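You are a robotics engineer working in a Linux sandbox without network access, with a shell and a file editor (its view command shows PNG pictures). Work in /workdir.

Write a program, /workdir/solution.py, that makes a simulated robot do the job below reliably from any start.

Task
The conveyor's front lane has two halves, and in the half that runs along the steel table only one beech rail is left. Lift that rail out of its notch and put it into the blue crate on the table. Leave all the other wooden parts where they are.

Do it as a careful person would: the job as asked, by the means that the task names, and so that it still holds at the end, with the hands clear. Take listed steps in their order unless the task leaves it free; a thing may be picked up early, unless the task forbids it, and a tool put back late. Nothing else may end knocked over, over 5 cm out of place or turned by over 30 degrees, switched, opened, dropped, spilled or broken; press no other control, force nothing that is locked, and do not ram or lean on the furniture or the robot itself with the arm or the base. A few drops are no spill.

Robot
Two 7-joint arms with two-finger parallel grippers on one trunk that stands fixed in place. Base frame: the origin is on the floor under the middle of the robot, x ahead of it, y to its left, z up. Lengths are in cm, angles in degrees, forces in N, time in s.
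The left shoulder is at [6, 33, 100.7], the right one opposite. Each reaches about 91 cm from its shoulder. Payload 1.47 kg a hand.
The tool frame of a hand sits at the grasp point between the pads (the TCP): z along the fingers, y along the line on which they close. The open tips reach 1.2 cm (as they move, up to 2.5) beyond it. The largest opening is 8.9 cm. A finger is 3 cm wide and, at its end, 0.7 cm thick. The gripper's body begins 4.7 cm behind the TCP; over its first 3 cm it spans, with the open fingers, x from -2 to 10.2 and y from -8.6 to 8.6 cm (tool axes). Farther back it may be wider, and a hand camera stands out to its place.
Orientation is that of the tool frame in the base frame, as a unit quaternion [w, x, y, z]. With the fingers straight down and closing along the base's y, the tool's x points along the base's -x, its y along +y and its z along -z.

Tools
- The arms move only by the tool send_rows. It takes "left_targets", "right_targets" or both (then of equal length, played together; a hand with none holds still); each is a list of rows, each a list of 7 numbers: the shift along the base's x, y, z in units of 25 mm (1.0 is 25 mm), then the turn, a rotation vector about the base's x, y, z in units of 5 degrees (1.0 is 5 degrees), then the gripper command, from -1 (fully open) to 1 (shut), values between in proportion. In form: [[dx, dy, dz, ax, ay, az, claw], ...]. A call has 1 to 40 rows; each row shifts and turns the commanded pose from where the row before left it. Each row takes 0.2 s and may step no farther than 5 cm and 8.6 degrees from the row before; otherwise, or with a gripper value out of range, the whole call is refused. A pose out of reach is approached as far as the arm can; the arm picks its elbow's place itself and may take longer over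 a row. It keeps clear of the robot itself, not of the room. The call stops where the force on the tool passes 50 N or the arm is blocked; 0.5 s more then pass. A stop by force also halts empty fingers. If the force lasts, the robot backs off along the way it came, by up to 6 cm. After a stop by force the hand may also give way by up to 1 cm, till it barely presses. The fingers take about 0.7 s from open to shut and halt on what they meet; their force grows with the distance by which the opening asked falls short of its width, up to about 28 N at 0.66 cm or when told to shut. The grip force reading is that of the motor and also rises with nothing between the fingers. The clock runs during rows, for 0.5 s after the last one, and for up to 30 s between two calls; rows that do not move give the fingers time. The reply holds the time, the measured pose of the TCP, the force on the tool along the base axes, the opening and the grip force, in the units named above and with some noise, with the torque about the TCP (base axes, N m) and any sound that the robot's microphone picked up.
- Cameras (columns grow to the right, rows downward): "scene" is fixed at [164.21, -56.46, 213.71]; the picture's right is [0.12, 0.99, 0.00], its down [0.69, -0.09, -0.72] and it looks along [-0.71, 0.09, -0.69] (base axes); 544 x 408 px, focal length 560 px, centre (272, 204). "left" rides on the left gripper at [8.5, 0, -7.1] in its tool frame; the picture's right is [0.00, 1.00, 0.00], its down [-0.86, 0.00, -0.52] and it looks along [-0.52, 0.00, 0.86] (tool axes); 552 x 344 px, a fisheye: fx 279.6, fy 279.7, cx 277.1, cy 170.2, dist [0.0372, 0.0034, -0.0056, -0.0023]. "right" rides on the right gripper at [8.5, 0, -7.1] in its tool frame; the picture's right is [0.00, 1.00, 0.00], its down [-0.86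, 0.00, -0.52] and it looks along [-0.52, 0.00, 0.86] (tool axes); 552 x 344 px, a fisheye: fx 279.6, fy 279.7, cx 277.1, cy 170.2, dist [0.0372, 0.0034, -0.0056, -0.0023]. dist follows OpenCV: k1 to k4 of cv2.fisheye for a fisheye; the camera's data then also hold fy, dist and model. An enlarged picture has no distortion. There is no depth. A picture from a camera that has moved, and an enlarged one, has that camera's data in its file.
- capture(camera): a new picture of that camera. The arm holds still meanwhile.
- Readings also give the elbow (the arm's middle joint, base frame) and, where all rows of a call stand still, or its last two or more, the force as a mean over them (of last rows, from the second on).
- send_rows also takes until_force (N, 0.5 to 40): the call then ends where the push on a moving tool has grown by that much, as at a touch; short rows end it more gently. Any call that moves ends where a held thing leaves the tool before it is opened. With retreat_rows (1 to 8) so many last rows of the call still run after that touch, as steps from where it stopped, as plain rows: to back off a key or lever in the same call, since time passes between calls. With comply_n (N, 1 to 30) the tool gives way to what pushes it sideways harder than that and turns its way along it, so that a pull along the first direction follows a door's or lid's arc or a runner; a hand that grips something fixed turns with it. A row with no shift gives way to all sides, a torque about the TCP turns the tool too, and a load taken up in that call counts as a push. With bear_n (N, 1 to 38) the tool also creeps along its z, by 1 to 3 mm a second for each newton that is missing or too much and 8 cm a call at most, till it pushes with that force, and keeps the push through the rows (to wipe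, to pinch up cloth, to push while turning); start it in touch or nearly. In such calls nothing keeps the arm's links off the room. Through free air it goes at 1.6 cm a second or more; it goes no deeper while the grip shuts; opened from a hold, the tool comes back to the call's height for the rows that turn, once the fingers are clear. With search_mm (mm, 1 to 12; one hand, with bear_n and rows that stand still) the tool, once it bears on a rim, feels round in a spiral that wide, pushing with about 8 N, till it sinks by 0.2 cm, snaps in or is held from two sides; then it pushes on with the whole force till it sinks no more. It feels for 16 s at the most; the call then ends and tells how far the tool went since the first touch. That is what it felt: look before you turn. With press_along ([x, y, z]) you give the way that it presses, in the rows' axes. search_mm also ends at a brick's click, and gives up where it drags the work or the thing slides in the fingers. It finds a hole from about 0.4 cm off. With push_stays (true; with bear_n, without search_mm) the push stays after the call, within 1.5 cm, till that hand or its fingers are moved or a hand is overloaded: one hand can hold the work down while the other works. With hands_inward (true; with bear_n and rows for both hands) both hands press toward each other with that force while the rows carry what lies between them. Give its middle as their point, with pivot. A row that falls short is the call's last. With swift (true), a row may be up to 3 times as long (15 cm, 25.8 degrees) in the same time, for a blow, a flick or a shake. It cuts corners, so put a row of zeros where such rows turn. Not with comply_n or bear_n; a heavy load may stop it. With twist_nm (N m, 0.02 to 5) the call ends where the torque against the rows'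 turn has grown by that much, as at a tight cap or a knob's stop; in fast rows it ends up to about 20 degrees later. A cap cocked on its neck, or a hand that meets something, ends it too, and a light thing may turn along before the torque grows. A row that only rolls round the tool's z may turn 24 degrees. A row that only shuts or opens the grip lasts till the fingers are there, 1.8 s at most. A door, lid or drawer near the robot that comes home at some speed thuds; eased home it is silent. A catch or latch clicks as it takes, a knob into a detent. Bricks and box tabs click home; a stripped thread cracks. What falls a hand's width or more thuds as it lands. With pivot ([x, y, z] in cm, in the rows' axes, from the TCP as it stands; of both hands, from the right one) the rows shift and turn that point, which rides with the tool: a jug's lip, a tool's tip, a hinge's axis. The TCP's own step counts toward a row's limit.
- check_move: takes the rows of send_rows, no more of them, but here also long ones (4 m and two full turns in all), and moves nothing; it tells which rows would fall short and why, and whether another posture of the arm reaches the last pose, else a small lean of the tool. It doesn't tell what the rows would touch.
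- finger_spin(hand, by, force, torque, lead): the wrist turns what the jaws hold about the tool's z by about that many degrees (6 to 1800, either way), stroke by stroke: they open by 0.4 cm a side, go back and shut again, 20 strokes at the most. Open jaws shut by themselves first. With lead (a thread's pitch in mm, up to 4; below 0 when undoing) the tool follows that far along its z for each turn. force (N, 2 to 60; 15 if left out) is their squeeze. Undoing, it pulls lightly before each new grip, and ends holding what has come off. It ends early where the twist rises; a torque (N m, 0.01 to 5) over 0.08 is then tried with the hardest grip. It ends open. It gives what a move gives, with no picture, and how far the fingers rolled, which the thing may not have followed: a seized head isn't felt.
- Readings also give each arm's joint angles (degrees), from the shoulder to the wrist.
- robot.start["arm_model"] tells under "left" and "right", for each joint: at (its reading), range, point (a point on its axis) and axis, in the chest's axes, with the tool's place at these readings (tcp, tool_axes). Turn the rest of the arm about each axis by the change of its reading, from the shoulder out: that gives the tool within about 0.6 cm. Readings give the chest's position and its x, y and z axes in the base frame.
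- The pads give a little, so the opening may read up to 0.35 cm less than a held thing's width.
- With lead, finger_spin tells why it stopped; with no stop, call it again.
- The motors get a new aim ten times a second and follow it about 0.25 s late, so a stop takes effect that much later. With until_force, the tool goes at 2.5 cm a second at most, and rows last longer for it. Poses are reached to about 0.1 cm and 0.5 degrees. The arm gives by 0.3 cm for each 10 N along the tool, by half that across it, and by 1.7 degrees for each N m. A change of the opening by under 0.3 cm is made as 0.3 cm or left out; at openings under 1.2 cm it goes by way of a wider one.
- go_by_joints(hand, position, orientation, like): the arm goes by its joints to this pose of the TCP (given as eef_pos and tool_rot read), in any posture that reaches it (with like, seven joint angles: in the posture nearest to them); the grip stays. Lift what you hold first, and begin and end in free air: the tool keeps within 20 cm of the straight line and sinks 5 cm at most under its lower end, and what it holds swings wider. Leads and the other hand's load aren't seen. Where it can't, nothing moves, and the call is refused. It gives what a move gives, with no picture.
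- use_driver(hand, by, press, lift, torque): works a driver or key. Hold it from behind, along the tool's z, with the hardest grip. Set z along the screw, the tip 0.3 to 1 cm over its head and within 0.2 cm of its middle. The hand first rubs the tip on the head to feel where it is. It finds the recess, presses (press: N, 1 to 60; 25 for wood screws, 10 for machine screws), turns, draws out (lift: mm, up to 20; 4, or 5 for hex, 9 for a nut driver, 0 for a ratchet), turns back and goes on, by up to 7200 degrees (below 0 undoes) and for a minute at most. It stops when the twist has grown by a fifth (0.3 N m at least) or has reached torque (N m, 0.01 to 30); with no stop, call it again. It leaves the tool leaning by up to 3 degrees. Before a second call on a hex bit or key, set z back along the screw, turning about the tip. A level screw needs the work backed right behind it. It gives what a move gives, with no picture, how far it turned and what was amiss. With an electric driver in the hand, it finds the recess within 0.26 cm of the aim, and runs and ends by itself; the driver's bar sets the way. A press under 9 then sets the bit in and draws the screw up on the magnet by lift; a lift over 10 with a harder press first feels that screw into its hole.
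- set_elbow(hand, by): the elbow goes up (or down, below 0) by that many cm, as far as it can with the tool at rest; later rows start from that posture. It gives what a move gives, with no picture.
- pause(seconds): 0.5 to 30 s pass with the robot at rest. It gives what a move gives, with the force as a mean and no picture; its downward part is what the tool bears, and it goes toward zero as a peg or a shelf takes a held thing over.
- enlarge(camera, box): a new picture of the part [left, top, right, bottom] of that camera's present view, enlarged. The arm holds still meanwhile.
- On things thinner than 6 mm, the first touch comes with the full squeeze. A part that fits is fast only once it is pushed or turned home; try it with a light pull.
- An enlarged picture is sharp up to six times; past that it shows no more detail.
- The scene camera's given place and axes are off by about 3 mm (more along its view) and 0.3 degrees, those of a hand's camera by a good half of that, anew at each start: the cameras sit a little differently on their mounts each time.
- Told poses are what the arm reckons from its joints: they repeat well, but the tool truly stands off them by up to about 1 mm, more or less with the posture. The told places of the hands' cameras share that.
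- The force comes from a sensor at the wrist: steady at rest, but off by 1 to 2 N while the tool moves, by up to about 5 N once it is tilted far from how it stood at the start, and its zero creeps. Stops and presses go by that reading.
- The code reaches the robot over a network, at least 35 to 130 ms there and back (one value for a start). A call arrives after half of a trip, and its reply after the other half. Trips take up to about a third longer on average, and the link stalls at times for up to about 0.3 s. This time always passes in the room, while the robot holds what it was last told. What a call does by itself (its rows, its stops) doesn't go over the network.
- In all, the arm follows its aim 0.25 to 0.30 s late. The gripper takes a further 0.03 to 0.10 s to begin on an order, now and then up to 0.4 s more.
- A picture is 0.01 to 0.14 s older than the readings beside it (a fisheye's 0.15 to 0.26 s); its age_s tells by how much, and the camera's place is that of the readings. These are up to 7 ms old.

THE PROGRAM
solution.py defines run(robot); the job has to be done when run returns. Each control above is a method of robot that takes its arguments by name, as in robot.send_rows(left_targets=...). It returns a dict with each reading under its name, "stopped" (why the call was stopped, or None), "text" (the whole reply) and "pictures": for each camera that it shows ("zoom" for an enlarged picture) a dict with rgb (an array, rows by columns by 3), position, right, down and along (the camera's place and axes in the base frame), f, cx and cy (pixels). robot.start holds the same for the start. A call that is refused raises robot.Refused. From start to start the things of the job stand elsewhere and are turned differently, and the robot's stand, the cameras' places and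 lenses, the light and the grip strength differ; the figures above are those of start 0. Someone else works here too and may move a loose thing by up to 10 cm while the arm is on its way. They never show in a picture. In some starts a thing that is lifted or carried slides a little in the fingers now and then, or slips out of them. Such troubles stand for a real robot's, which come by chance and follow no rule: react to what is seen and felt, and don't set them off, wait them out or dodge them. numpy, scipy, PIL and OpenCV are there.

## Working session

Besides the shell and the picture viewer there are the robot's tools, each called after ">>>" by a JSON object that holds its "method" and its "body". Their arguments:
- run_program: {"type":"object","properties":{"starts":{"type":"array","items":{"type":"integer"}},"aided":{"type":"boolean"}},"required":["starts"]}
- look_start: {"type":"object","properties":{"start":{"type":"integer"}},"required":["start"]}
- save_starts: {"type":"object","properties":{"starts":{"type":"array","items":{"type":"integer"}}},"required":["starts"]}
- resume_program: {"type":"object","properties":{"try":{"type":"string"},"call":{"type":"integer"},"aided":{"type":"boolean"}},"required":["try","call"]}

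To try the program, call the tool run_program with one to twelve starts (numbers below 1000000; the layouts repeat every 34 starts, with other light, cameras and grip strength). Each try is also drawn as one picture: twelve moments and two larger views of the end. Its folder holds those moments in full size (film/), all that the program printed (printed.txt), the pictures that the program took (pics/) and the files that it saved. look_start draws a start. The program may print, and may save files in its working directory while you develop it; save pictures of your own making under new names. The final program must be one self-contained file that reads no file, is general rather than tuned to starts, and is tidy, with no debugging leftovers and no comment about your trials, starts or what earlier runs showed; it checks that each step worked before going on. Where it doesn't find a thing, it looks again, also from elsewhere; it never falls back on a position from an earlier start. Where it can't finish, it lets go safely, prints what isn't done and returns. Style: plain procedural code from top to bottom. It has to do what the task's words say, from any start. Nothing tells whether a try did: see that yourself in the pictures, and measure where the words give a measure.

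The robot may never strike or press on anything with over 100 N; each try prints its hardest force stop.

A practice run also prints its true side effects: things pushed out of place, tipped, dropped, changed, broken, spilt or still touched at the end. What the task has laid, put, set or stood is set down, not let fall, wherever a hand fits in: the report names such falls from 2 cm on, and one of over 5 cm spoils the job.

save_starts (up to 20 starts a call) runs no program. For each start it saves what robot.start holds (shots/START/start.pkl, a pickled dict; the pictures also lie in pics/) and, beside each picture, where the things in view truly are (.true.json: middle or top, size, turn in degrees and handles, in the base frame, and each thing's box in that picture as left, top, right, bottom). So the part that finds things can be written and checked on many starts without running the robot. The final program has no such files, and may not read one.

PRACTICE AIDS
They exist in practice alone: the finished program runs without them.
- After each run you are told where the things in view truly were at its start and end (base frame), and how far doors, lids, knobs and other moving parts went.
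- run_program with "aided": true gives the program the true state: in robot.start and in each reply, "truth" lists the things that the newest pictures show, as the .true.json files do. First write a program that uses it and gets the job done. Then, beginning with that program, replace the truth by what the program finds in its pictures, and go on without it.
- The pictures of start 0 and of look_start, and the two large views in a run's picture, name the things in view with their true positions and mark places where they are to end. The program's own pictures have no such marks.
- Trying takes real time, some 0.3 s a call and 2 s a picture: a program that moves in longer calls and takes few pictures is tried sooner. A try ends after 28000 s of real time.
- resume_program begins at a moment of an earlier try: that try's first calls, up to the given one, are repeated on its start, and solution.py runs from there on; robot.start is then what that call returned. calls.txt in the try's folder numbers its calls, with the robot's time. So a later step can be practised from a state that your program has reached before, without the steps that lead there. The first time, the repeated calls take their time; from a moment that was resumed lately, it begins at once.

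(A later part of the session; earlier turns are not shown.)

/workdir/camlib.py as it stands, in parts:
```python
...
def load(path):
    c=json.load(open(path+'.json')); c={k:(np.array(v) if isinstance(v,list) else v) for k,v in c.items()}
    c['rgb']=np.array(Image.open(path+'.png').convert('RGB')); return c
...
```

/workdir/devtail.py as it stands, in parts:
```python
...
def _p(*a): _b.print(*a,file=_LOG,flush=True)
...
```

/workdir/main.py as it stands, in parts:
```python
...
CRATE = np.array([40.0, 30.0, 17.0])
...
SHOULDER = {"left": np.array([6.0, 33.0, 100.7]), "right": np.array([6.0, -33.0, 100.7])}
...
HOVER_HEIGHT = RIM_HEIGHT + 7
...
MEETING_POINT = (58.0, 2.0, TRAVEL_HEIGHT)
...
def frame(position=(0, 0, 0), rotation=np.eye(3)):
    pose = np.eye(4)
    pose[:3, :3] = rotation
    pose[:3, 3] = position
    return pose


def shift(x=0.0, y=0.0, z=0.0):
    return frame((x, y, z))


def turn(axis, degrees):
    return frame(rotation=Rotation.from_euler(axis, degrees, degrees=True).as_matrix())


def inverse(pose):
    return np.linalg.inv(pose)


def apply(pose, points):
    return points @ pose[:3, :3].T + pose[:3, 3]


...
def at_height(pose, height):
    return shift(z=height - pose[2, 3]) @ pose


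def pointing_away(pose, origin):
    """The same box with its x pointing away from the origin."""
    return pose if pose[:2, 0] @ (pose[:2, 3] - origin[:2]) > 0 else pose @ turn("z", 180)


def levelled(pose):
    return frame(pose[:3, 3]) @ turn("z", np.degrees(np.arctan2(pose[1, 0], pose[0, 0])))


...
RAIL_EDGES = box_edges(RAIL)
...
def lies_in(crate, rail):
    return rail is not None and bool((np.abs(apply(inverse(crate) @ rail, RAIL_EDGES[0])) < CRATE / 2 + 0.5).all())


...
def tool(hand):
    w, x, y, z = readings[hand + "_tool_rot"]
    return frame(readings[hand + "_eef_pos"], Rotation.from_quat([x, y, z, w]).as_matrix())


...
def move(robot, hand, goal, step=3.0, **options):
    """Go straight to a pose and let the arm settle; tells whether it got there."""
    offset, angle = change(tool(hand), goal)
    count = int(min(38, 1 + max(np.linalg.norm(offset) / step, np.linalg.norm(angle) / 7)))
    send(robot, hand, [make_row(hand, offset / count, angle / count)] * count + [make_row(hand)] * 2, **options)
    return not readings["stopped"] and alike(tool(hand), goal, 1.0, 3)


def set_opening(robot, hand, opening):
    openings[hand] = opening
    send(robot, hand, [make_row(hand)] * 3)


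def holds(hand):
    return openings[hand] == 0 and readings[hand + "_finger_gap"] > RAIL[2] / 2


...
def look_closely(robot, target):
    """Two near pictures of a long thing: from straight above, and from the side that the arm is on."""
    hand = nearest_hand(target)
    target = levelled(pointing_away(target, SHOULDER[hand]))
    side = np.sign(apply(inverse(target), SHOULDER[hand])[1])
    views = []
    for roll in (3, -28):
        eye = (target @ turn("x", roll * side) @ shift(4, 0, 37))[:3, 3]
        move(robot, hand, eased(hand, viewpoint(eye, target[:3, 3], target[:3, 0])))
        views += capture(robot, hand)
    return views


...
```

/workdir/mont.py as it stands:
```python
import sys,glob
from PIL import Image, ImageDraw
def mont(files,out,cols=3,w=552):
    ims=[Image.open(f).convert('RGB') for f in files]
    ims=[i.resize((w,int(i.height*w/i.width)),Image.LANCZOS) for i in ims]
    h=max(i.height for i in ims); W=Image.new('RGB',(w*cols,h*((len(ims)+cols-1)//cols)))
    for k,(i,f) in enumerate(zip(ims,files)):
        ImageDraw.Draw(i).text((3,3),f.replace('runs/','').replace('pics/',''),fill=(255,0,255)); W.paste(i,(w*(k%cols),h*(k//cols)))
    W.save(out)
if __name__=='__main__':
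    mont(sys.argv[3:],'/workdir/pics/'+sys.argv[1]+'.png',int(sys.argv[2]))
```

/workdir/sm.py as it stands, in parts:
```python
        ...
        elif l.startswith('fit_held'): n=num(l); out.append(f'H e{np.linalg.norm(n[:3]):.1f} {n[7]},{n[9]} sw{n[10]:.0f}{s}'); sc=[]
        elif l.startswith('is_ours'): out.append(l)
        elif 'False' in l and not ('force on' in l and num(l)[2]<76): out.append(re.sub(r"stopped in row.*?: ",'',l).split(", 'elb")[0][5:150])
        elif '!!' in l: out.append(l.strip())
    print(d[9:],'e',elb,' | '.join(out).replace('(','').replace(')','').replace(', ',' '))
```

>>> {"method": "run_program", "body": {"starts": [15,7,2,3,5,6,9,21,27,30,32,34], "aided": true}}

```text
start 15: the program ran to its end; ended at 103 s after 53 calls; force stops 0; side effects: none; picture: runs/012_start15/film.png
truly, at the start (base frame, cm): short beech rail middle [69.5, 35.9, 72.8], turned 45.0 degrees; good crate top [74.3, -25.1, 75.2], turned 24.0 degrees
truly, at the end (base frame, cm): short beech rail middle [74.1, -25.3, 76.1], turned 24.0 degrees; good crate top [74.3, -25.1, 75.2], turned 24.0 degrees; blue crate middle [74.3, -25.1, 82.5], turned 24.0 degrees; pressure knob middle [48.2, 26.0, 70.5], turned to 1440.0 degrees (shut 0.0, open 1440.0)
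truly, parts that move: pressure knob turns from 0 (shut) to 1440 (open) degrees: 1440 at the start, 1440 to 1440 on the way, 1440 at the end
Done: the rail lies in the crate.

start 7: the program ran to its end; ended at 98 s after 53 calls; force stops 0; side effects: none; picture: runs/012_start7/film.png
truly, at the start (base frame, cm): short beech rail middle [65.9, 39.5, 72.8], turned 45.0 degrees; good crate top [74.0, -19.9, 75.2], turned 52.0 degrees
truly, at the end (base frame, cm): short beech rail middle [73.8, -20.8, 76.1], turned 52.0 degrees; good crate top [74.0, -19.9, 75.2], turned 52.0 degrees; blue crate middle [74.0, -19.9, 82.5], turned 52.0 degrees
truly, parts that move: pressure knob turns from 0 (shut) to 1440 (open) degrees: 1440 at the start, 1440 to 1440 on the way, 1440 at the end; walking beam slides from 0 (shut) to 67 (open) mm: 0 at the start, 0 to 0 on the way, 0 at the end
Done: the rail lies in the crate.

start 2: the program ran to its end; ended at 102 s after 53 calls; force stops 0; side effects: none; picture: runs/012_start2/film.png
truly, at the start (base frame, cm): short beech rail middle [65.9, 39.5, 72.8], turned 45.0 degrees; good crate top [68.9, -26.4, 75.2], turned -127.0 degrees
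truly, at the end (base frame, cm): short beech rail middle [68.5, -27.1, 76.1], turned 54.0 degrees; good crate top [68.9, -26.4, 75.2], turned -127.0 degrees; blue crate middle [68.9, -26.4, 82.5], turned -127.0 degrees
truly, parts that move: pressure knob turns from 0 (shut) to 1440 (open) degrees: 1440 at the start, 1440 to 1440 on the way, 1440 at the end
Done: the rail lies in the crate.

start 3: the program ran to its end; ended at 102 s after 53 calls; force stops 0; side effects: none; picture: runs/012_start3/film.png
truly, at the start (base frame, cm): short beech rail middle [62.4, 35.9, 72.8], turned 45.0 degrees; good crate top [71.3, -19.4, 75.2], turned -128.0 degrees
truly, at the end (base frame, cm): short beech rail middle [71.4, -19.3, 76.1], turned 53.0 degrees; good crate top [71.3, -19.4, 75.2], turned -127.0 degrees; blue crate middle [71.3, -19.4, 82.5], turned -127.0 degrees
truly, parts that move: pressure knob turns from 0 (shut) to 1440 (open) degrees: 1440 at the start, 1440 to 1440 on the way, 1440 at the end; walking beam slides from 0 (shut) to 67 (open) mm: 0 at the start, 0 to 0 on the way, 0 at the end
Done: the rail lies in the crate.

start 5: the program ran to its end; ended at 103 s after 53 calls; force stops 0; side effects: none; picture: runs/012_start5/film.png
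truly, at the start (base frame, cm): short beech rail middle [62.4, 35.9, 72.8], turned 45.0 degrees; good crate top [64.9, -27.8, 75.2], turned 65.0 degrees
truly, at the end (base frame, cm): short beech rail middle [65.2, -28.7, 76.1], turned 64.0 degrees; good crate top [64.9, -27.8, 75.2], turned 65.0 degrees; blue crate middle [64.9, -27.8, 82.5], turned 65.0 degrees
truly, parts that move: pressure knob turns from 0 (shut) to 1440 (open) degrees: 1440 at the start, 1440 to 1440 on the way, 1440 at the end
Done: the rail lies in the crate.

start 6: the program ran to its end; ended at 101 s after 53 calls; force stops 0; side effects: none; picture: runs/012_start6/film.png
truly, at the start (base frame, cm): short beech rail middle [65.9, 32.4, 72.8], turned 45.0 degrees; good crate top [67.0, -29.1, 75.2], turned -127.0 degrees
truly, at the end (base frame, cm): short beech rail middle [67.4, -29.3, 76.1], turned 53.0 degrees; good crate top [67.0, -29.1, 75.2], turned -127.0 degrees; blue crate middle [67.0, -29.1, 82.5], turned -127.0 degrees
truly, parts that move: pressure knob turns from 0 (shut) to 1440 (open) degrees: 1440 at the start, 1440 to 1440 on the way, 1440 at the end
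Done: the rail lies in the crate.

start 9: the program ran to its end; ended at 99 s after 53 calls; force stops 0; side effects: none; picture: runs/012_start9/film.png
truly, at the start (base frame, cm): short beech rail middle [69.5, 35.9, 72.8], turned 45.0 degrees; good crate top [66.0, -34.3, 75.2], turned 140.0 degrees
truly, at the end (base frame, cm): short beech rail middle [65.3, -33.7, 76.1], turned -40.0 degrees; good crate top [66.0, -34.3, 75.2], turned 140.0 degrees; blue crate middle [66.0, -34.3, 82.5], turned 140.0 degrees
truly, parts that move: pressure knob turns from 0 (shut) to 1440 (open) degrees: 1440 at the start, 1440 to 1440 on the way, 1440 at the end
Done: the rail lies in the crate.

start 21: the program ran to its end; ended at 98 s after 53 calls; force stops 0; side effects: none; picture: runs/012_start21/film.png
truly, at the start (base frame, cm): short beech rail middle [69.5, 35.9, 72.8], turned 45.0 degrees; good crate top [60.5, -36.5, 75.2], turned 31.0 degrees
truly, at the end (base frame, cm): short beech rail middle [60.7, -36.7, 76.1], turned 31.0 degrees; good crate top [60.5, -36.5, 75.2], turned 31.0 degrees; blue crate middle [60.5, -36.5, 82.5], turned 31.0 degrees
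truly, parts that move: pressure knob turns from 0 (shut) to 1440 (open) degrees: 1440 at the start, 1440 to 1440 on the way, 1440 at the end
Done: the rail lies in the crate.

start 27: the program ran to its end; ended at 109 s after 58 calls; force stops 0; side effects: none; picture: runs/012_start27/film.png
truly, at the start (base frame, cm): short beech rail middle [58.9, 32.4, 72.8], turned 45.0 degrees; good crate top [52.9, -35.8, 75.2], turned 44.0 degrees
truly, at the end (base frame, cm): short beech rail middle [52.2, -36.8, 76.1], turned 44.0 degrees; good crate top [52.9, -35.8, 75.2], turned 44.0 degrees; blue crate middle [52.9, -35.8, 82.5], turned 44.0 degrees
truly, parts that move: pressure knob turns from 0 (shut) to 1440 (open) degrees: 1440 at the start, 1440 to 1440 on the way, 1440 at the end
Done: the rail lies in the crate.

start 30: the program ran to its end; ended at 99 s after 53 calls; force stops 0; side effects: none; picture: runs/012_start30/film.png
truly, at the start (base frame, cm): short beech rail middle [58.9, 32.4, 72.8], turned 45.0 degrees; good crate top [69.4, -23.7, 75.2], turned 41.0 degrees; pressure knob middle [37.6, 22.5, 70.5], turned to 1440.0 degrees (shut 0.0, open 1440.0)
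truly, at the end (base frame, cm): short beech rail middle [69.6, -24.3, 76.1], turned 39.0 degrees; good crate top [69.4, -23.7, 75.2], turned 41.0 degrees; blue crate middle [69.4, -23.7, 82.5], turned 41.0 degrees
truly, parts that move: pressure knob turns from 0 (shut) to 1440 (open) degrees: 1440 at the start, 1440 to 1440 on the way, 1440 at the end; walking beam slides from 0 (shut) to 67 (open) mm: 0 at the start, 0 to 0 on the way, 0 at the end
Done: the rail lies in the crate.

start 32: the program ran to its end; ended at 98 s after 53 calls; force stops 0; side effects: none; picture: runs/012_start32/film.png
truly, at the start (base frame, cm): short beech rail middle [62.4, 28.9, 72.8], turned 45.0 degrees; good crate top [69.3, -29.5, 75.2], turned 65.0 degrees
truly, at the end (base frame, cm): short beech rail middle [69.1, -30.0, 76.1], turned 64.0 degrees; good crate top [69.3, -29.5, 75.2], turned 65.0 degrees; blue crate middle [69.3, -29.5, 82.5], turned 65.0 degrees
truly, parts that move: pressure knob turns from 0 (shut) to 1440 (open) degrees: 1440 at the start, 1440 to 1440 on the way, 1440 at the end; walking beam slides from 0 (shut) to 67 (open) mm: 0 at the start, 0 to 0 on the way, 0 at the end
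Done: the rail lies in the crate.

start 34: the program ran to its end; ended at 88 s after 44 calls; force stops 0; side effects: none; picture: runs/012_start34/film.png
truly, at the start (base frame, cm): short beech rail middle [64.5, -18.8, 72.8], turned 0.0 degrees; good crate top [22.6, -70.2, 75.2], turned 177.0 degrees; blue crate middle [22.6, -70.2, 82.5], turned 177.0 degrees
truly, at the end (base frame, cm): short beech rail middle [22.3, -70.4, 76.1], turned -3.0 degrees; good crate top [22.6, -70.2, 75.2], turned 177.0 degrees
truly, parts that move: pressure knob turns from 0 (shut) to 1440 (open) degrees: 1440 at the start, 1440 to 1440 on the way, 1440 at the end
Done: the rail lies in the crate.
```

```bash
cd /workdir && python3 sm.py 012 | cut -c1-700; grep -n "right" runs/012_start3/log.txt | cut -c1-200 | sed -n 6,16p
```

```text
start2 e 117 K0.4 s0.85 | R 0.12,-0.04,-0.17 r47/45 p1.0 s0.84 | lone 0.80 [left 6.5] | pre s0.68 -0.19,-0.03 | H e0.3 6.5,0.4 sw1 s0.73 | K0.4 s0.66 | K0.2 s0.81 | R 0.09,0.28,-0.13 r-1/0 p0.9 s0.74
start3 e 114 K0.4 s0.86 | R -0.21,0.01,-0.07 r47/45 p1.4 s0.84 | lone 0.89 [left 6.5] | pre s0.66 -0.01,-0.04 | H e0.1 6.7,0.6 sw1 s0.77 | K0.2 s0.68 | K0.3 s0.86 | R -0.17,0.15,0.34 r34/0 p0.5 s0.87
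start5 e 116 K0.4 s0.83 | R 0.01,-0.17,-0.16 r48/45 p1.9 s0.79 | lone 0.84 [left 6.5] | pre s0.66 -0.31,-0.04 | H e0.3 6.7,0.1 sw2 s0.65 | K0.8 s0.69 | K0.4 s0.79 | R -0.28,0.04,0.67 r39/0 p0.3 s0.78
start6 e 115 K0.3 s0.85 | R 0.06,0.0,-0.2 r48/45 p2.1 s0.79 | lone 0.86 [left 6.5] | pre s0.68 -0.1,-0.1 | H e0.2 6.3,0.4 sw2 s0.65 | K0.3 s0.69 | K0.3 s0.80 | R -0.36,0.09,0.05 r36/0 p2.3 s0.83
start7 e 112 K0.8 s0.85 | R -0.07,-0.21,-0.24 r48/45 p1.2 s0.74 | lone 0.82 [left 6.5] | pre s0.69 -0.31,-0.15 | H e0.3 6.8,0.6 sw1 s0.71 | K0.7 s0.67 | K0.6 s0.81 | R 0.04,-0.19,0.22 r41/0 p3.2 s0.79
start9 e 118 K0.3 s0.78 | R -0.02,0.15,-0.1 r48/45 p2.0 s0.83 | lone 0.85 [left 6.5] | pre s0.68 0.07,-0.03 | H e0.1 6.4,0.7 sw2 s0.79 | K1.0 s0.58 | K0.3 s0.75 | R -0.23,0.22,-0.02 r1/0 p1.1 s0.62
start15 e 111 K0.4 s0.82 | R -0.03,0.05,-0.03 r48/45 p0.5 s0.82 | lone 0.84 [left 6.5] | pre s0.7 0.06,-0.04 | H e0.3 6.5,1.7 sw8 s0.73 | K0.5 s0.68 | K0.3 s0.83 | R -0.25,0.04,0.58 r38/0 p0.2 s0.82
start21 e 121 K0.6 s0.85 | R -0.05,0.03,0.06 r46/45 p0.1 s0.86 | lone 0.75 [left 6.5] | pre s0.71 0.07,0.03 | H e0.2 6.7,1.0 sw0 s0.76 | K0.3 s0.72 | K0.3 s0.83 | R 0.14,-0.52,-0.34 r31/0 p0.0 s0.52
start27 e 115 K0.8 s0.84 | R -0.32,-0.28,-0.13 r47/45 p1.8 s0.84 | lone 0.83 [left 6.5] | pre s0.65 -0.22,-0.18 | H e0.2 7.0,0.8 sw3 s0.75 | K0.9 s0.64 | K0.8 s0.80 | R 0.27,-0.24,-0.54 r48/0 p1.4 s0.75 | is_ours True [52.9 -38.1 76.2] | is_ours False [81.4 -50.1 73.0] | is_ours False [78.4 -32.1 92.2] | is_ours False [84.4 -41.1 76.2] | is_ours True [16.9 -36.6 82.6] | is_ours True [16.9 -30.6 89.0] | is_ours False [87.4 -60.6 79.4] | is_ours True [54.4 -23.1 85.8] | is_ours False [84.4 -33.6 92.2] | is_ours False [70.9 -50.1 82.6] | is_ours False [64.9 -47.1 92.2] | is_ours True [24.4 -21.6 92.2] | is_ours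 True [16.9 -41.1 79.4] | is_ours True [37.9 -68.1 85.8] | is_ours True [16.9 -47.1 7
start30 e 115 K0.5 s0.80 | R -0.15,-0.07,-0.13 r48/45 p1.3 s0.80 | lone 0.88 [left 6.5] | pre s0.64 -0.14,-0.07 | H e0.2 6.6,0.7 sw1 s0.72 | K0.5 s0.54 | K0.4 s0.79 | R 0.23,-0.05,0.23 r35/0 p-0.2 s0.90
start32 e 113 K0.2 s0.81 | R -0.19,-0.17,-0.06 r48/45 p1.8 s0.82 | lone 0.89 [left 6.5] | pre s0.62 -0.26,0.02 | H e0.5 6.9,0.8 sw1 s0.74 | K0.1 s0.67 | K0.0 s0.80 | R 0.4,-0.39,-0.2 r42/0 p0.7 s0.74
start34 e 115 K0.9 s0.89 | R -0.14,-0.03,-0.16 r42/45 p2.3 s0.82 | lone 0.88 [right 1.5 right 6.5 left 6.5] | pre s0.58 0.0,-0.13 | K0.5 s0.71 | K0.8 s0.83 | R 0.31,-0.2,0.15 r-0/0 p-1.3 s0.87
42:move ('right', True, [58.5, -5.4, 116.5], [0.0, 0.3], '', 7.0, 0.1, [30, 13, -22, 82, 50, 81, 4], 'elb', [17, -29, 128]) cpu 0.0 t 50.6
43:move ('right', True, [58.5, 1.7, 109.4], [0.1, 0.2], '', 7.0, 0.1, [35, 16, -18, 88, 52, 68, 3], 'elb', [17, -27, 128]) cpu 0.0 t 55.6
44:set_opening ('right', 0.0, 4.19, 27.9, [1.1, -1.7, 0.3]) cpu 0.0 t 57.3
48:move ('right', True, [71.8, -19.5, 98.0], [0.1, 0.4], '', 4.19, 28.1, [26, 41, -25, 61, 17, 76, -49], 'elb', [27, -25, 120]) cpu 0.0 t 66.6
51:move ('right', True, [71.6, -19.1, 80.6], [0.2, 0.3], '', 4.19, 27.9, [26, 52, -23, 70, 20, 62, -51], 'elb', [30, -23, 115]) cpu 0.0 t 77.0
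52:move ('right', False, [71.6, -19.1, 73.6], [4.0, 0.1], 'stopped in row 11 (right hand): the force on the tool changed by as mu', 4.19, 28.1, [26, 55, -22, 70, 20, 59, -51], 'elb', [31, -23, 114]) c
53:set_opening ('right', 6.6, 6.6, 0.1, [0.1, 0.2, 0.1]) cpu 0.0 t 81.5
54:move ('right', True, [71.8, -19.5, 98.0], [0.1, 0.1], '', 6.6, 0.1, [25, 40, -23, 63, 15, 75, -48], 'elb', [27, -25, 120]) cpu 0.0 t 83.9
56:move ('right', True, [52.9, -26.8, 113.1], [0.1, 0.1], '', 8.88, 0.0, [25, -32, -15, 138, -20, 29, 25], 'elb', [-3, -39, 128]) cpu 0.0 t 88.2
59:move ('right', True, [72.3, -20.8, 104.4], [0.2, 0.3], '', 8.88, 0.0, [31, 35, -43, 70, 47, 75, -65], 'elb', [25, -26, 123]) cpu 0.0 t 92.6
60:move ('right', True, [61.1, -12.3, 101.3], [0.1, 0.1], '', 8.88, 0.1, [93, 3, -72, 124, -17, 20, -23], 'elb', [11, -30, 130]) cpu 0.0 t 94.8
```

```bash
cd /workdir && python3 - <<'E'
import numpy as np
W=lambda p:4.2*np.abs(np.cos(np.radians(p)))+1.8*np.abs(np.sin(np.radians(p)))
r=np.arange(0,180,1.)
for A in [(3,-28),(10,-25),(20,-20),(20,-30),(15,-35),(15,-10,-35),(20,-5,-30),(25,0,-25),(30,0,-30),(20,0,-30),(15,-8,-30)]:
    A=np.array(A); out=[]
    for r0 in (0,45,90,135):
        far=np.abs((r-r0+90)%180-90)>14
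        d=np.sqrt(((W(r[:,None]-A)-W(r0-A))**2).sum(1)); out.append(f'{d[far].min():.2f}@{r[far][d[far].argmin()]:.0f}')
    print(A,out)
E
```

```text
[  3 -28] ['0.06@139', '0.84@30', '0.87@105', '0.05@3']
[ 10 -25] ['0.17@165', '0.76@30', '0.75@105', '0.33@10']
[ 20 -20] ['0.24@15', '0.68@30', '1.23@75', '0.68@150']
[ 20 -30] ['0.09@165', '0.58@71', '0.90@132', '0.75@150']
[ 15 -35] ['0.07@161', '0.41@62', '0.68@119', '0.59@150']
[ 15 -10 -35] ['0.07@160', '0.88@60', '1.18@75', '0.60@150']
[ 20  -5 -30] ['0.14@165', '0.93@30', '1.18@75', '0.77@150']
[ 25   0 -25] ['0.39@15', '0.84@30', '1.52@75', '0.84@150']
[ 30   0 -30] ['0.44@15', '0.94@30', '1.44@75', '0.94@150']
[ 20   0 -30] ['0.34@165', '0.89@30', '1.52@75', '0.80@150']
[ 15  -8 -30] ['0.03@164', '0.95@30', '1.18@75', '0.62@15']
```

```bash
cd /workdir && python3 - <<'E'
s=open('main.py').read()
s=s.replace('''    """Two near pictures of a long thing: from straight above, and from the side that the arm is on."""''','''    """Three near pictures of a long thing: from its far side, from above and from the arm's side."""''')
s=s.replace("for roll in (3, -28):","for roll in (25, 0, -25):")
s=s.replace('''    return rail is not None and bool((np.abs(apply(inverse(crate) @ rail, RAIL_EDGES[0])) < CRATE / 2 + 0.5).all())
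''','''    """Whether the whole rail is within the crate's walls and below its rim."""
    if rail is None:
        return False
    points = apply(inverse(crate) @ rail, RAIL_EDGES[0])
    return bool((np.abs(points[:, :2]) < CRATE[:2] / 2).all() and (points[:, 2] < CRATE[2] / 2).all())
''')
open('main.py','w').write(s)
E
cat > faults.py <<'E'

# ================= injected faults (dev only)
_F={'n':0}
def _fault():
    k=_SEEN.get('good crate'); key=tuple(k['top'][:2]) if k else None
    return _F.setdefault('f',FAULTS.get(key))
def _let(robot,h,gap,n=3):
    robot.send_rows(**{h+'_targets':[[0,0,0,0,0,0,1-2*gap/8.9]]*n}); set_opening(robot,h,0); _p('   !! fault',_fault(),_SEEN['short beech rail'])
_carry=carry
def carry(robot,hand,goal,step=3.0):
    o=_carry(robot,hand,goal,step); _F['n']+=1; f=_fault(); n=_F['n']
    if (f,n) in (('drop1',1),('drop2',2),('drop3',3)): _let(robot,hand,6); return holds(hand)
    if f=='dropmid' and n==2:
        move(robot,hand,shift(z=8)@tool(hand)); _let(robot,hand,6); return holds(hand)
    if f and f.startswith('swing') and n==3:
        _let(robot,hand,float(f[5:]),2); return holds(hand)
    if f in('rim','table','wall') and hand=='right' and abs(goal[2,3]-HOVER_HEIGHT)<.1 and not _F.get('did'):
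        _F['did']=1; k=_SEEN['good crate']; K=pointing_away(frame(k['top'])@turn('z',k['yaw']),SHOULDER['right'])
        g={'rim':K@shift(-11,0,19.5)@turn('z',-40)@shift(-6,-5),'wall':K@shift(0,9,8),'table':K@shift(0,-25,4)}[f]@turn('x',180)
        if f=='rim': g=K@shift(-12,-7.5,19.5)@turn('z',-40)@turn('x',180)
        if f=='wall': g=K@shift(-2,3,10)@turn('z',-50)@turn('x',180)
        move(robot,hand,at_height(g,HOVER_HEIGHT)); move(robot,hand,g,step=1,until_force=5); _let(robot,hand,7); move(robot,hand,at_height(g,HOVER_HEIGHT)); return holds(hand)
    return o
_survey=survey
def survey(robot):
    c,r,v=_survey(robot); f=_fault()
    if f=='crate': c=c@shift(6,8)@turn('z',15)
    if f=='rail': r=frame(-7*levelled(pointing_away(r,np.zeros(3)))[:3,1])@r
    return c,r,v
_ho=hand_over
def hand_over(robot,giver,held):
    if _fault()=='nohand' and not _F.get('did'):
        _F['did']=1; carry(robot,giver,frame(MEETING_POINT)@turn('x',135)); return None
    return _ho(robot,giver,held)
E
cat > mkfault.py <<'E'
import sys,json
F={}
for a in sys.argv[1:]:
    s,f=a.split(':'); t=json.load(open(f'shots/{int(s)%34}/pics/000_scene.true.json'))['things']; F[tuple(t[1]['top'][:2])]=f
open('solution.py','w').write(open('main.py').read()+open('devtail.py').read()+f'\nFAULTS={F}\n'+open('faults.py').read())
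E
python3 mkfault.py 1:drop1 2:drop2 3:drop3 4:dropmid 5:swing1.85 6:swing1.6 13:rim 18:wall 8:crate 9:rail 10:nohand 0:drop2 && python3 -c "import solution"; rm -f log.txt; sed -i "s/elif l.startswith('is_ours'): out.append(l)/elif l.startswith('is_ours'): pass/; s/elif '!!' in l: out.append(l.strip())/elif '!!' in l: out.append(re.sub(r\"'name.*?centre':|'size.*?\\\\],|, 'foot.*\",'',l.strip()))/" sm.py
```

```text
(no output)
```

>>> {"method": "run_program", "body": {"starts": [1,2,3,4,5,6,13,18,8,9,10,0], "aided": true}}

```text
start 1: the program ran to its end; ended at 118 s after 63 calls; force stops 0; side effects: none; picture: runs/013_start1/film.png
truly, at the start (base frame, cm): short beech rail middle [58.9, 32.4, 72.8], turned 45.0 degrees; good crate top [56.1, -41.8, 75.2], turned -140.0 degrees
truly, at the end (base frame, cm): short beech rail middle [55.9, -41.8, 76.1], turned 40.0 degrees; good crate top [56.1, -41.8, 75.2], turned -140.0 degrees; blue crate middle [56.1, -41.8, 82.5], turned -140.0 degrees
truly, parts that move: pressure knob turns from 0 (shut) to 1440 (open) degrees: 1440 at the start, 1440 to 1440 on the way, 1440 at the end
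Done: the rail lies in the crate.

start 2: the program ran to its end; ended at 162 s after 91 calls; force stops 0; side effects: none; picture: runs/013_start2/film.png
truly, at the start (base frame, cm): short beech rail middle [65.9, 39.5, 72.8], turned 45.0 degrees; good crate top [68.9, -26.4, 75.2], turned -127.0 degrees
truly, at the end (base frame, cm): short beech rail middle [68.6, -27.0, 76.1], turned 53.0 degrees; good crate top [68.9, -26.4, 75.2], turned -127.0 degrees; blue crate middle [68.9, -26.4, 82.5], turned -127.0 degrees
truly, parts that move: pressure knob turns from 0 (shut) to 1440 (open) degrees: 1440 at the start, 1440 to 1440 on the way, 1440 at the end
Done: the rail lies in the crate.

start 3: the program ran to its end; ended at 91 s after 50 calls; force stops 0; side effects: brace b on the floor; picture: runs/013_start3/film.png
truly, at the start (base frame, cm): short beech rail middle [62.4, 35.9, 72.8], turned 45.0 degrees; good crate top [71.3, -19.4, 75.2], turned -128.0 degrees
truly, at the end (base frame, cm): good crate top [71.3, -19.4, 75.2], turned -128.0 degrees; blue crate middle [71.3, -19.4, 82.5], turned -128.0 degrees
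truly, parts that move: pressure knob turns from 0 (shut) to 1440 (open) degrees: 1440 at the start, 1440 to 1440 on the way, 1440 at the end
Not done: the rail is not to be seen in the crate or near where it was last held.

start 4: the program ran to its end; ended at 166 s after 90 calls; force stops 0; side effects: none; picture: runs/013_start4/film.png
truly, at the start (base frame, cm): short beech rail middle [69.5, 35.9, 72.8], turned 45.0 degrees; good crate top [59.6, -38.8, 75.2], turned 64.0 degrees
truly, at the end (base frame, cm): short beech rail middle [59.4, -40.0, 77.3], turned -116.0 degrees; good crate top [59.6, -38.8, 75.2], turned 64.0 degrees; blue crate middle [59.6, -38.8, 82.5], turned 64.0 degrees
truly, parts that move: pressure knob turns from 0 (shut) to 1440 (open) degrees: 1440 at the start, 1440 to 1440 on the way, 1440 at the end
Done: the rail lies in the crate.

start 5: the program ran to its end; ended at 121 s after 63 calls; force stops 0; side effects: none; picture: runs/013_start5/film.png
truly, at the start (base frame, cm): short beech rail middle [62.4, 35.9, 72.8], turned 45.0 degrees; good crate top [64.9, -27.8, 75.2], turned 65.0 degrees
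truly, at the end (base frame, cm): short beech rail middle [65.4, -28.3, 76.1], turned 64.0 degrees; good crate top [64.9, -27.8, 75.2], turned 65.0 degrees; blue crate middle [64.9, -27.8, 82.5], turned 65.0 degrees
truly, parts that move: pressure knob turns from 0 (shut) to 1440 (open) degrees: 1440 at the start, 1440 to 1440 on the way, 1440 at the end
Done: the rail lies in the crate.

start 6: the program ran to its end; ended at 112 s after 59 calls; force stops 0; side effects: none; picture: runs/013_start6/film.png
truly, at the start (base frame, cm): short beech rail middle [65.9, 32.4, 72.8], turned 45.0 degrees; good crate top [67.0, -29.1, 75.2], turned -127.0 degrees
truly, at the end (base frame, cm): short beech rail middle [67.4, -29.0, 76.1], turned 54.0 degrees; good crate top [67.0, -29.1, 75.2], turned -127.0 degrees; blue crate middle [67.0, -29.1, 82.5], turned -127.0 degrees
truly, parts that move: pressure knob turns from 0 (shut) to 1440 (open) degrees: 1440 at the start, 1440 to 1440 on the way, 1440 at the end
Done: the rail lies in the crate.

start 13: the program ran to its end; ended at 170 s after 97 calls; force stops 0; side effects: none; picture: runs/013_start13/film.png
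truly, at the start (base frame, cm): short beech rail middle [62.4, 35.9, 72.8], turned 45.0 degrees; good crate top [57.6, -34.2, 75.2], turned 45.0 degrees
truly, at the end (base frame, cm): short beech rail middle [50.9, -48.0, 91.9], turned 7.0 degrees; good crate top [57.6, -34.2, 75.2], turned 45.0 degrees; blue crate middle [57.6, -34.2, 82.5], turned 45.0 degrees
truly, parts that move: pressure knob turns from 0 (shut) to 1440 (open) degrees: 1440 at the start, 1440 to 1440 on the way, 1440 at the end
Not done: the rail could not be brought from where it lies into the crate.

start 18: the program ran to its end; ended at 103 s after 55 calls; force stops 0; side effects: brace b was dropped, not set down; short beech rail was let fall 8 cm into its place; picture: runs/013_start18/film.png
truly, at the start (base frame, cm): short beech rail middle [62.4, 28.9, 72.8], turned 45.0 degrees; good crate top [59.2, -37.5, 75.2], turned -147.0 degrees; pressure knob middle [41.1, 19.0, 70.5], turned to 1440.0 degrees (shut 0.0, open 1440.0)
truly, at the end (base frame, cm): short beech rail middle [55.7, -36.5, 76.1], turned -4.0 degrees; good crate top [59.2, -37.5, 75.2], turned -147.0 degrees; blue crate middle [59.2, -37.5, 82.5], turned -147.0 degrees
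truly, parts that move: pressure knob turns from 0 (shut) to 1440 (open) degrees: 1440 at the start, 1440 to 1440 on the way, 1440 at the end
Done: the rail lies in the crate.

start 8: the program ran to its end; ended at 111 s after 64 calls; force stops 0; side effects: none; picture: runs/013_start8/film.png
truly, at the start (base frame, cm): short beech rail middle [62.4, 28.9, 72.8], turned 45.0 degrees; good crate top [70.6, -28.5, 75.2], turned -113.0 degrees
truly, at the end (base frame, cm): short beech rail middle [70.4, -28.8, 76.1], turned 67.0 degrees; good crate top [70.6, -28.5, 75.2], turned -113.0 degrees; blue crate middle [70.6, -28.5, 82.5], turned -113.0 degrees
truly, parts that move: pressure knob turns from 0 (shut) to 1440 (open) degrees: 1440 at the start, 1440 to 1440 on the way, 1440 at the end; walking beam slides from 0 (shut) to 67 (open) mm: 0 at the start, 0 to 0 on the way, 0 at the end
Done: the rail lies in the crate.

start 9: the program ran to its end; ended at 144 s after 85 calls; force stops 0; side effects: none; picture: runs/013_start9/film.png
truly, at the start (base frame, cm): short beech rail middle [69.5, 35.9, 72.8], turned 45.0 degrees; good crate top [66.0, -34.3, 75.2], turned 140.0 degrees
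truly, at the end (base frame, cm): short beech rail middle [65.2, -34.0, 76.1], turned -40.0 degrees; good crate top [66.0, -34.3, 75.2], turned 140.0 degrees; blue crate middle [66.0, -34.3, 82.5], turned 140.0 degrees
truly, parts that move: pressure knob turns from 0 (shut) to 1440 (open) degrees: 1440 at the start, 1440 to 1440 on the way, 1440 at the end
Done: the rail lies in the crate.

start 10: the program ran to its end; ended at 189 s after 97 calls; force stops 0; side effects: none; picture: runs/013_start10/film.png
truly, at the start (base frame, cm): short beech rail middle [62.4, 28.9, 72.8], turned 45.0 degrees; good crate top [58.5, -37.5, 75.2], turned 44.0 degrees
truly, at the end (base frame, cm): short beech rail middle [58.0, -37.8, 76.1], turned 44.0 degrees; good crate top [58.5, -37.5, 75.2], turned 44.0 degrees; blue crate middle [58.5, -37.5, 82.5], turned 44.0 degrees
truly, parts that move: pressure knob turns from 0 (shut) to 1440 (open) degrees: 1440 at the start, 1440 to 1440 on the way, 1440 at the end
Done: the rail lies in the crate.

start 0: the program ran to its end; ended at 148 s after 80 calls; force stops 0; side effects: none; picture: runs/013_start0/film.png
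truly, at the start (base frame, cm): short beech rail middle [64.5, -18.8, 72.8], turned 0.0 degrees; good crate top [22.6, -70.2, 75.2], turned 177.0 degrees
truly, at the end (base frame, cm): short beech rail middle [23.0, -70.6, 76.1], turned -2.0 degrees; good crate top [22.6, -70.2, 75.2], turned 177.0 degrees
truly, parts that move: pressure knob turns from 0 (shut) to 1440 (open) degrees: 1440 at the start, 1440 to 1440 on the way, 1440 at the end
Done: the rail lies in the crate.
```

```bash
cd /workdir && python3 sm.py 013 | sed -E 's/K[0-9.]+ s[0-9.]+ \| //g; s/lone [0-9.]* //g' | cut -c1-1000
```

```text
start0 e 100 R -0.23,0.27,-0.12 r47/45 p1.1 s0.84 | [right 1.5 right 6.5 left 6.5] | pre s0.69 0.41,0.03 | !! fault drop2 { [60.7 -17.5 74.6]  'yaw': -9.0 'tilt': 19 | fit_rail None | R -0.19,0.16,-0.12 r10/19 p-3.7 s0.83 | [right 1.5] | pre s0.79 0.09,-0.13 | R -0.18,0.43,-0.12 r4/0 p1.5 s0.78
start1 e 116 R -0.13,-0.06,-0.13 r48/45 p1.1 s0.84 | [left 6.5] | pre s0.67 -0.12,-0.07 | !! fault drop1 { [60.3 30.5 75.5]  'yaw': 44.0 'tilt': 43 | H e0.2 6.2,4.1 sw4 s0.79 | H e0.4 6.3,3.9 sw3 s0.59 | R 0.11,0.19,0.34 r34/0 p0.3 s0.86
start2 e 112 R 0.16,-0.01,-0.05 r47/45 p0.5 s0.87 | [left 6.5] | pre s0.71 -0.09,0.02 | !! fault drop2 { [64.3 36.8 74.3]  'yaw': 49.0 'tilt': 46 | R -48.33,-63.87,16.93 r74/46 p-3.1 s0.32 | R 0.04,0.03,0.05 r46/46 p-7.4 s0.89 | [left 6.5] | pre s0.66 -0.09,0.16 | H e0.4 6.7,0.7 sw0 s0.77 | R 0.15,0.34,0.21 r32/0 p0.2 s0.84
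start3 e 112 R -0.14,0.04,0.02 r47/45 p0.1 s0.88 | [left 6.5] | pre s0.72 0.07,-0.0 | !! heard: thud | !! heard: thud thud | !! fault drop3 { [123.0 56.0 0.9]  'yaw': -161.0 'tilt': 0 | R 59.38,69.78,93.94 r19/0 p-5.0 s0.33 | R 92.47,-51.7,63.73 r-41/0 p40.9 s0.78
start4 e 108 R -0.22,0.23,0.06 r48/45 p1.0 s0.81 | [left 6.5] | pre s0.67 0.14,0.14 | !! fault dropmid { [72.4 26.9 72.2]  'yaw': 107.0 'tilt': 18 | R -72.98,16.06,19.46 r82/18 p-6.2 s0.31 | 'left' False [82.6 33.0 97.4] [1.9 3.4] '' 8.84 0.0 [-9 66 -2 20 35 85 -67] | R 0.11,-0.15,0.14 r-6/18 p7.1 s0.89 | [left 1.5] | pre s0.75 -0.0,0.12 | H e0.1 1.6,1.8 sw2 s0.63 | R -0.16,-0.07,-0.17 r85/90 p-0.0 s0.76
start5 e 116 R 0.04,-0.14,-0.17 r48/45 p0.7 s0.80 | [left 6.5] | pre s0.71 -0.29,-0.03 | !! fault swing1.85 { [58.9 21.7 100.4]  'yaw': -46.0 'tilt': 48 | H e0.3 -1.8,11.2 sw91 s0.65 | H e0.3 -2.1,11.2 sw91 s0.62 | R -0.23,-0.03,0.43 r39/0 p0.5 s0.80
start6 e 117 R 0.13,0.02,-0.24 r48/45 p1.0 s0.82 | [left 6.5] | pre s0.7 -0.09,-0.14 | !! fault swing1.6 { [63.1 29.6 108.7]  'yaw': 44.0 'tilt': 48 | H e0.1 6.2,0.6 sw1 s0.66 | R -0.21,0.19,0.21 r31/0 p1.1 s0.87
start8 e 109 R 0.04,-0.0,-0.1 r48/45 p0.4 s0.82 | [left 6.5] | pre s0.71 -0.05,-0.06 | H e0.1 6.5,2.4 sw11 s0.74 | H e0.3 6.7,2.2 sw12 s0.54 | 'right' False [70.6 -28.6 80.6] [3.5 0.2] 'the held thing left the tool; the comm' 0.0 19.4 [37 55 -53 76 44 70 -85] | R 0.09,0.04,0.47 r12/0 p0.1 s0.90
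start9 e 118 R 0.02,0.19,-0.08 r48/45 p1.1 s0.85 | [left 6.5] | pre s0.06 -7.13,0.21 | fit_rail None | R -0.01,0.19,-0.02 r46/45 p0.9 s0.86 | [left 6.5] | pre s0.71 0.12,0.04 | H e0.1 6.4,0.9 sw1 s0.78 | R -0.13,0.12,-0.06 r3/0 p-0.0 s0.66
start10 e 115 R -0.05,0.18,-0.1 r48/45 p1.2 s0.84 | [left 6.5] | pre s0.71 0.14,-0.06 | R -49.38,-62.71,19.24 r-11/45 p2.9 s0.25 | R -0.05,0.3,-0.19 r48/45 p1.0 s0.85 | [left 6.5] | pre s0.72 0.19,-0.09 | H e0.2 6.5,0.7 sw1 s0.68 | R -0.16,0.4,0.43 r35/0 p0.7 s0.76
start13 e 119 R 0.66,0.1,-0.1 r47/45 p0.9 s0.84 | [left 6.5] | pre s0.74 0.06,-0.07 | H e0.9 2.8,7.1 sw59 s0.78 | H e0.7 3.2,7.4 sw57 s0.57 | !! fault rim { [55.0 -48.0 91.9]  'yaw': 5.0 'tilt': 0 | 'right' False [54.4 -48.0 98.0] [0.1 0.3] 'the held thing left the tool; the comma' 0.9 3.0 [52 24 -79 106 25 71 -40] | R 6.21,0.25,-0.34 r-2/0 p-0.2 s0.48 | R -0.19,0.64,0.14 r0/0 p0.5 s0.85 | [right 1.5] | pre s0.73 0.49,0.14 | !! heard: thud | 'left' False [50.9 21.4 115.7] [0.1 0.3] 'the held thing left the tool; the comma' 8.9 0.1 [13 -31 -6 133 38 41 -2] | R 8.43,0.12,-0.31 r7/0 p1.7 s0.41 | R -0.18,0.55,0.12 r1/0 p0.4 s0.85 | []
start18 e 115 R 0.12,-0.18,0.02 r47/45 p0.6 s0.89 | [left 6.5] | pre s0.74 -0.21,0.06 | H e0.3 6.5,0.7 sw3 s0.70 | !! fault wall { [55.7 -36.5 76.1]  'yaw': -4.0 'tilt': 0 | R -0.19,0.38,0.28 r4/0 p-0.0 s0.92
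```

```bash
cd /workdir && awk '/plan_picks \[\(.right/{p=1} p' runs/013_start13/log.txt | grep -v "score\|is_ours" | cut -c1-230 | head -24; grep -n "" runs/013_start13/calls.txt | sed -n '66,84p' | tr '\n' ';'; ls runs/013_start13/pics/*.png | sed 's/.*\///' | tr '\n' ' '
```

```text
plan_picks [('right', 1.5)] cpu 0.0 t 111.5
move ('left', True, [50.5, 20.4, 116.7], [0.1, 0.2], '', 8.9, 0.1, [16, -30, -10, 132, 44, 44, -4], 'elb', [-4, 37, 129]) cpu 0.0 t 117.5
move ('right', True, [53.2, -47.5, 98.0], [0.0, 0.2], '', 6.66, 0.1, [57, 19, -83, 110, 21, 69, -37], 'elb', [16, -27, 128]) cpu 0.0 t 120.1
move ('right', True, [53.2, -47.5, 103.5], [0.1, 0.5], '', 6.66, 0.0, [60, 18, -87, 102, 18, 77, -35], 'elb', [15, -28, 128]) cpu 0.0 t 121.5
move ('right', True, [53.3, -47.6, 93.5], [0.1, 0.2], '', 6.66, 0.1, [53, 22, -77, 114, 25, 62, -39], 'elb', [17, -27, 127]) cpu 0.0 t 127.0
set_opening ('right', 0.0, 4.19, 20.8, [0.0, 0.3, 0.3]) cpu 0.0 t 128.6
move ('right', True, [53.3, -47.6, 98.5], [0.1, 0.2], '', 4.19, 20.8, [57, 19, -83, 109, 21, 70, -37], 'elb', [16, -27, 128]) cpu 0.0 t 130.8
move ('right', True, [49.3, -47.9, 100.5], [0.1, 0.5], '', 4.19, 21.1, [79, 18, -106, 114, 19, 71, -38], 'elb', [12, -27, 129]) cpu 0.0 t 132.4
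move ('right', True, [49.3, -47.9, 109.0], [0.1, 0.4], '', 4.19, 20.8, [79, 18, -110, 101, 18, 85, -38], 'elb', [12, -27, 129]) cpu 0.0 t 134.0
   !! heard: thud
move ('left', False, [50.9, 21.4, 115.7], [0.1, 0.3], 'stopped in row 4 (right hand): the held thing left the tool; the comma', 8.9, 0.1, [13, -31, -6, 133, 38, 41, -2], 'elb', [-4, 36, 129]) cpu 0.0 t 135.6
move ('right', True, [57.2, -35.3, 98.0], [0.1, 0.1], '', 0.0, 11.5, [60, 19, -71, 105, 19, 69, -62], 'elb', [16, -26, 128]) cpu 0.0 t 138.0
move ('left', True, [50.7, 21.9, 115.3], [0.0, 0.3], '', 8.9, 0.1, [11, -30, -5, 132, 34, 43, -1], 'elb', [-4, 35, 129]) cpu 0.0 t 139.2
move ('right', True, [50.9, -29.0, 113.4], [0.1, 0.4], '', 8.83, 0.0, [122, 50, -134, 128, 44, 59, -28], 'elb', [-1, -14, 122]) cpu 0.0 t 141.9
find_crate ([0.34, -0.59, 0.0], [0.0, 0.0, -0.1]) cpu 1.1 t 141.9
move ('right', True, [65.8, -42.9, 101.9], [0.1, 0.3], '', 8.83, 0.1, [130, -44, -130, 65, 2, 87, -48], 'elb', [24, -48, 119]) cpu 0.0 t 146.0
move ('right', True, [57.8, -34.9, 104.5], [0.0, 0.1], '', 8.83, 0.1, [106, 8, -119, 114, 33, 60, -72], 'elb', [10, -30, 130]) cpu 0.0 t 147.9
move ('right', True, [49.7, -26.8, 101.9], [0.1, 0.2], '', 8.83, 0.1, [130, 48, -128, 145, 58, 43, -83], 'elb', [-4, -15, 123]) cpu 0.0 t 149.9
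fit_rail (([8.43, 0.12, -0.31], [6.9, 1.7, 0.3]), 0) cpu 3.0 t 149.9
move ('left', True, [50.3, 20.5, 116.8], [0.1, 0.2], '', 8.9, 0.1, [16, -30, -10, 132, 44, 46, -4], 'elb', [-4, 37, 129]) cpu 0.0 t 155.1
move ('right', True, [54.4, -60.1, 116.6], [0.1, 0.3], '', 8.83, 0.2, [108, -22, -140, 67, 20, 94, -40], 'elb', [14, -46, 126]) cpu 0.0 t 158.7
move ('right', True, [52.0, -48.9, 119.2], [0.0, 0.4], '', 8.83, 0.1, [106, 17, -141, 100, 30, 77, -50], 'elb', [8, -28, 130]) cpu 0.0 t 160.7
move ('right', True, [49.6, -37.8, 116.6], [0.0, 0.1], '', 8.83, 0.0, [114, 49, -137, 124, 32, 60, -49], 'elb', [1, -13, 123]) cpu 0.0 t 162.7
fit_rail (([-0.18, 0.55, 0.12], [0.9, 0.4, -0.3]), 0) cpu 3.9 t 162.7
66:66 116.2 s check_move;67:67 117.5 s send_rows;68:68 120.1 s send_rows;69:69 121.5 s send_rows;70:70 121.6 s capture;71:71 127.0 s send_rows;72:72 128.6 s send_rows;73:73 130.8 s send_rows;74:74 132.4 s send_rows;75:75 134.0 s send_rows;76:76 135.6 s send_rows;77:77 138.0 s send_rows;78:78 139.2 s send_rows;79:79 141.9 s send_rows;80:80 142.0 s capture;81:81 142.1 s capture;82:82 142.2 s capture;83:83 146.0 s send_rows;84:84 146.1 s capture;000_left.png 000_right.png 000_scene.png 006_scene.png 007_left.png 008_right.png 011_left.png 013_left.png 015_left.png 025_left.png 036_right.png 037_left.png 041_right.png 042_left.png 063_scene.png 064_left.png 065_right.png 067_right.png 070_right.png 072_right.png 076_right.png 079_right.png 081_right.png 088_right.png 101_scene.png 102_left.png 103_right.png 105_right.png 107_right.png 110_right.png 114_right.png 116_right.png 118_right.png 
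```

```bash
cd /workdir && tail -9 runs/013_start13/log.txt | cut -c1-260; python3 mont.py a 3 runs/013_start13/pics/{041_right,081_right,101_scene,116_right}.png runs/013_start4/pics/0{4,5}*_left.png 2>&1 | tail -1; grep -n "is_ours\|fit_rail" runs/013_start3/log.txt | cut -c1-120 | tail -22
```

```text
      score 0.22 
      score 0.21 
      score 0.21 
      score 0.20 
fit_rail (([-0.18, 0.55, 0.12], [0.9, 0.4, -0.3]), 0) cpu 3.9 t 162.7
is_ours (True, [50.7, -47.5, 92.0]) cpu 0.0 t 162.7
plan_picks [] cpu 0.0 t 162.7
move ('left', True, [50.9, 21.4, 115.7], [0.1, 0.4], '', 8.9, 0.0, [13, -30, -6, 133, 38, 41, -3], 'elb', [-4, 36, 129]) cpu 0.0 t 168.1
move ('right', True, [51.1, -29.1, 113.4], [0.0, 0.2], '', 8.83, 0.1, [119, 52, -133, 128, 47, 59, -31], 'elb', [-1, -13, 121]) cpu 0.0 t 169.9
23:fit_rail (([-0.14, 0.04, 0.02], [46.8, 0.1, -0.0]), 45) cpu 4.0 t 21.0
60:fit_rail (([59.38, 69.78, 93.94], [18.6, -5.0, 30.8]), 0) cpu 3.9 t 64.3
61:is_ours (False, [34.9, 64.8, 76.2]) cpu 0.0 t 64.3
62:is_ours (False, [37.9, 45.4, 85.8]) cpu 0.0 t 64.3
63:is_ours (False, [33.4, 40.8, 92.2]) cpu 0.0 t 64.3
64:is_ours (False, [22.9, 61.8, 85.8]) cpu 0.0 t 64.3
65:is_ours (True, [34.9, 58.8, 92.2]) cpu 0.0 t 64.3
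66:is_ours (False, [46.9, 58.8, 73.0]) cpu 0.0 t 64.3
67:is_ours (False, [90.4, 37.8, 92.2]) cpu 0.0 t 64.3
68:is_ours (False, [19.9, 55.8, 92.2]) cpu 0.0 t 64.3
69:is_ours (False, [66.4, 64.8, 92.2]) cpu 0.0 t 64.3
70:is_ours (False, [85.9, 36.4, 92.2]) cpu 0.0 t 64.3
83:fit_rail (([92.47, -51.7, 63.73], [-41.2, 40.9, 47.0]), 0) cpu 3.7 t 80.3
84:is_ours (False, [18.7, 74.8, 64.6]) cpu 0.0 t 80.3
```

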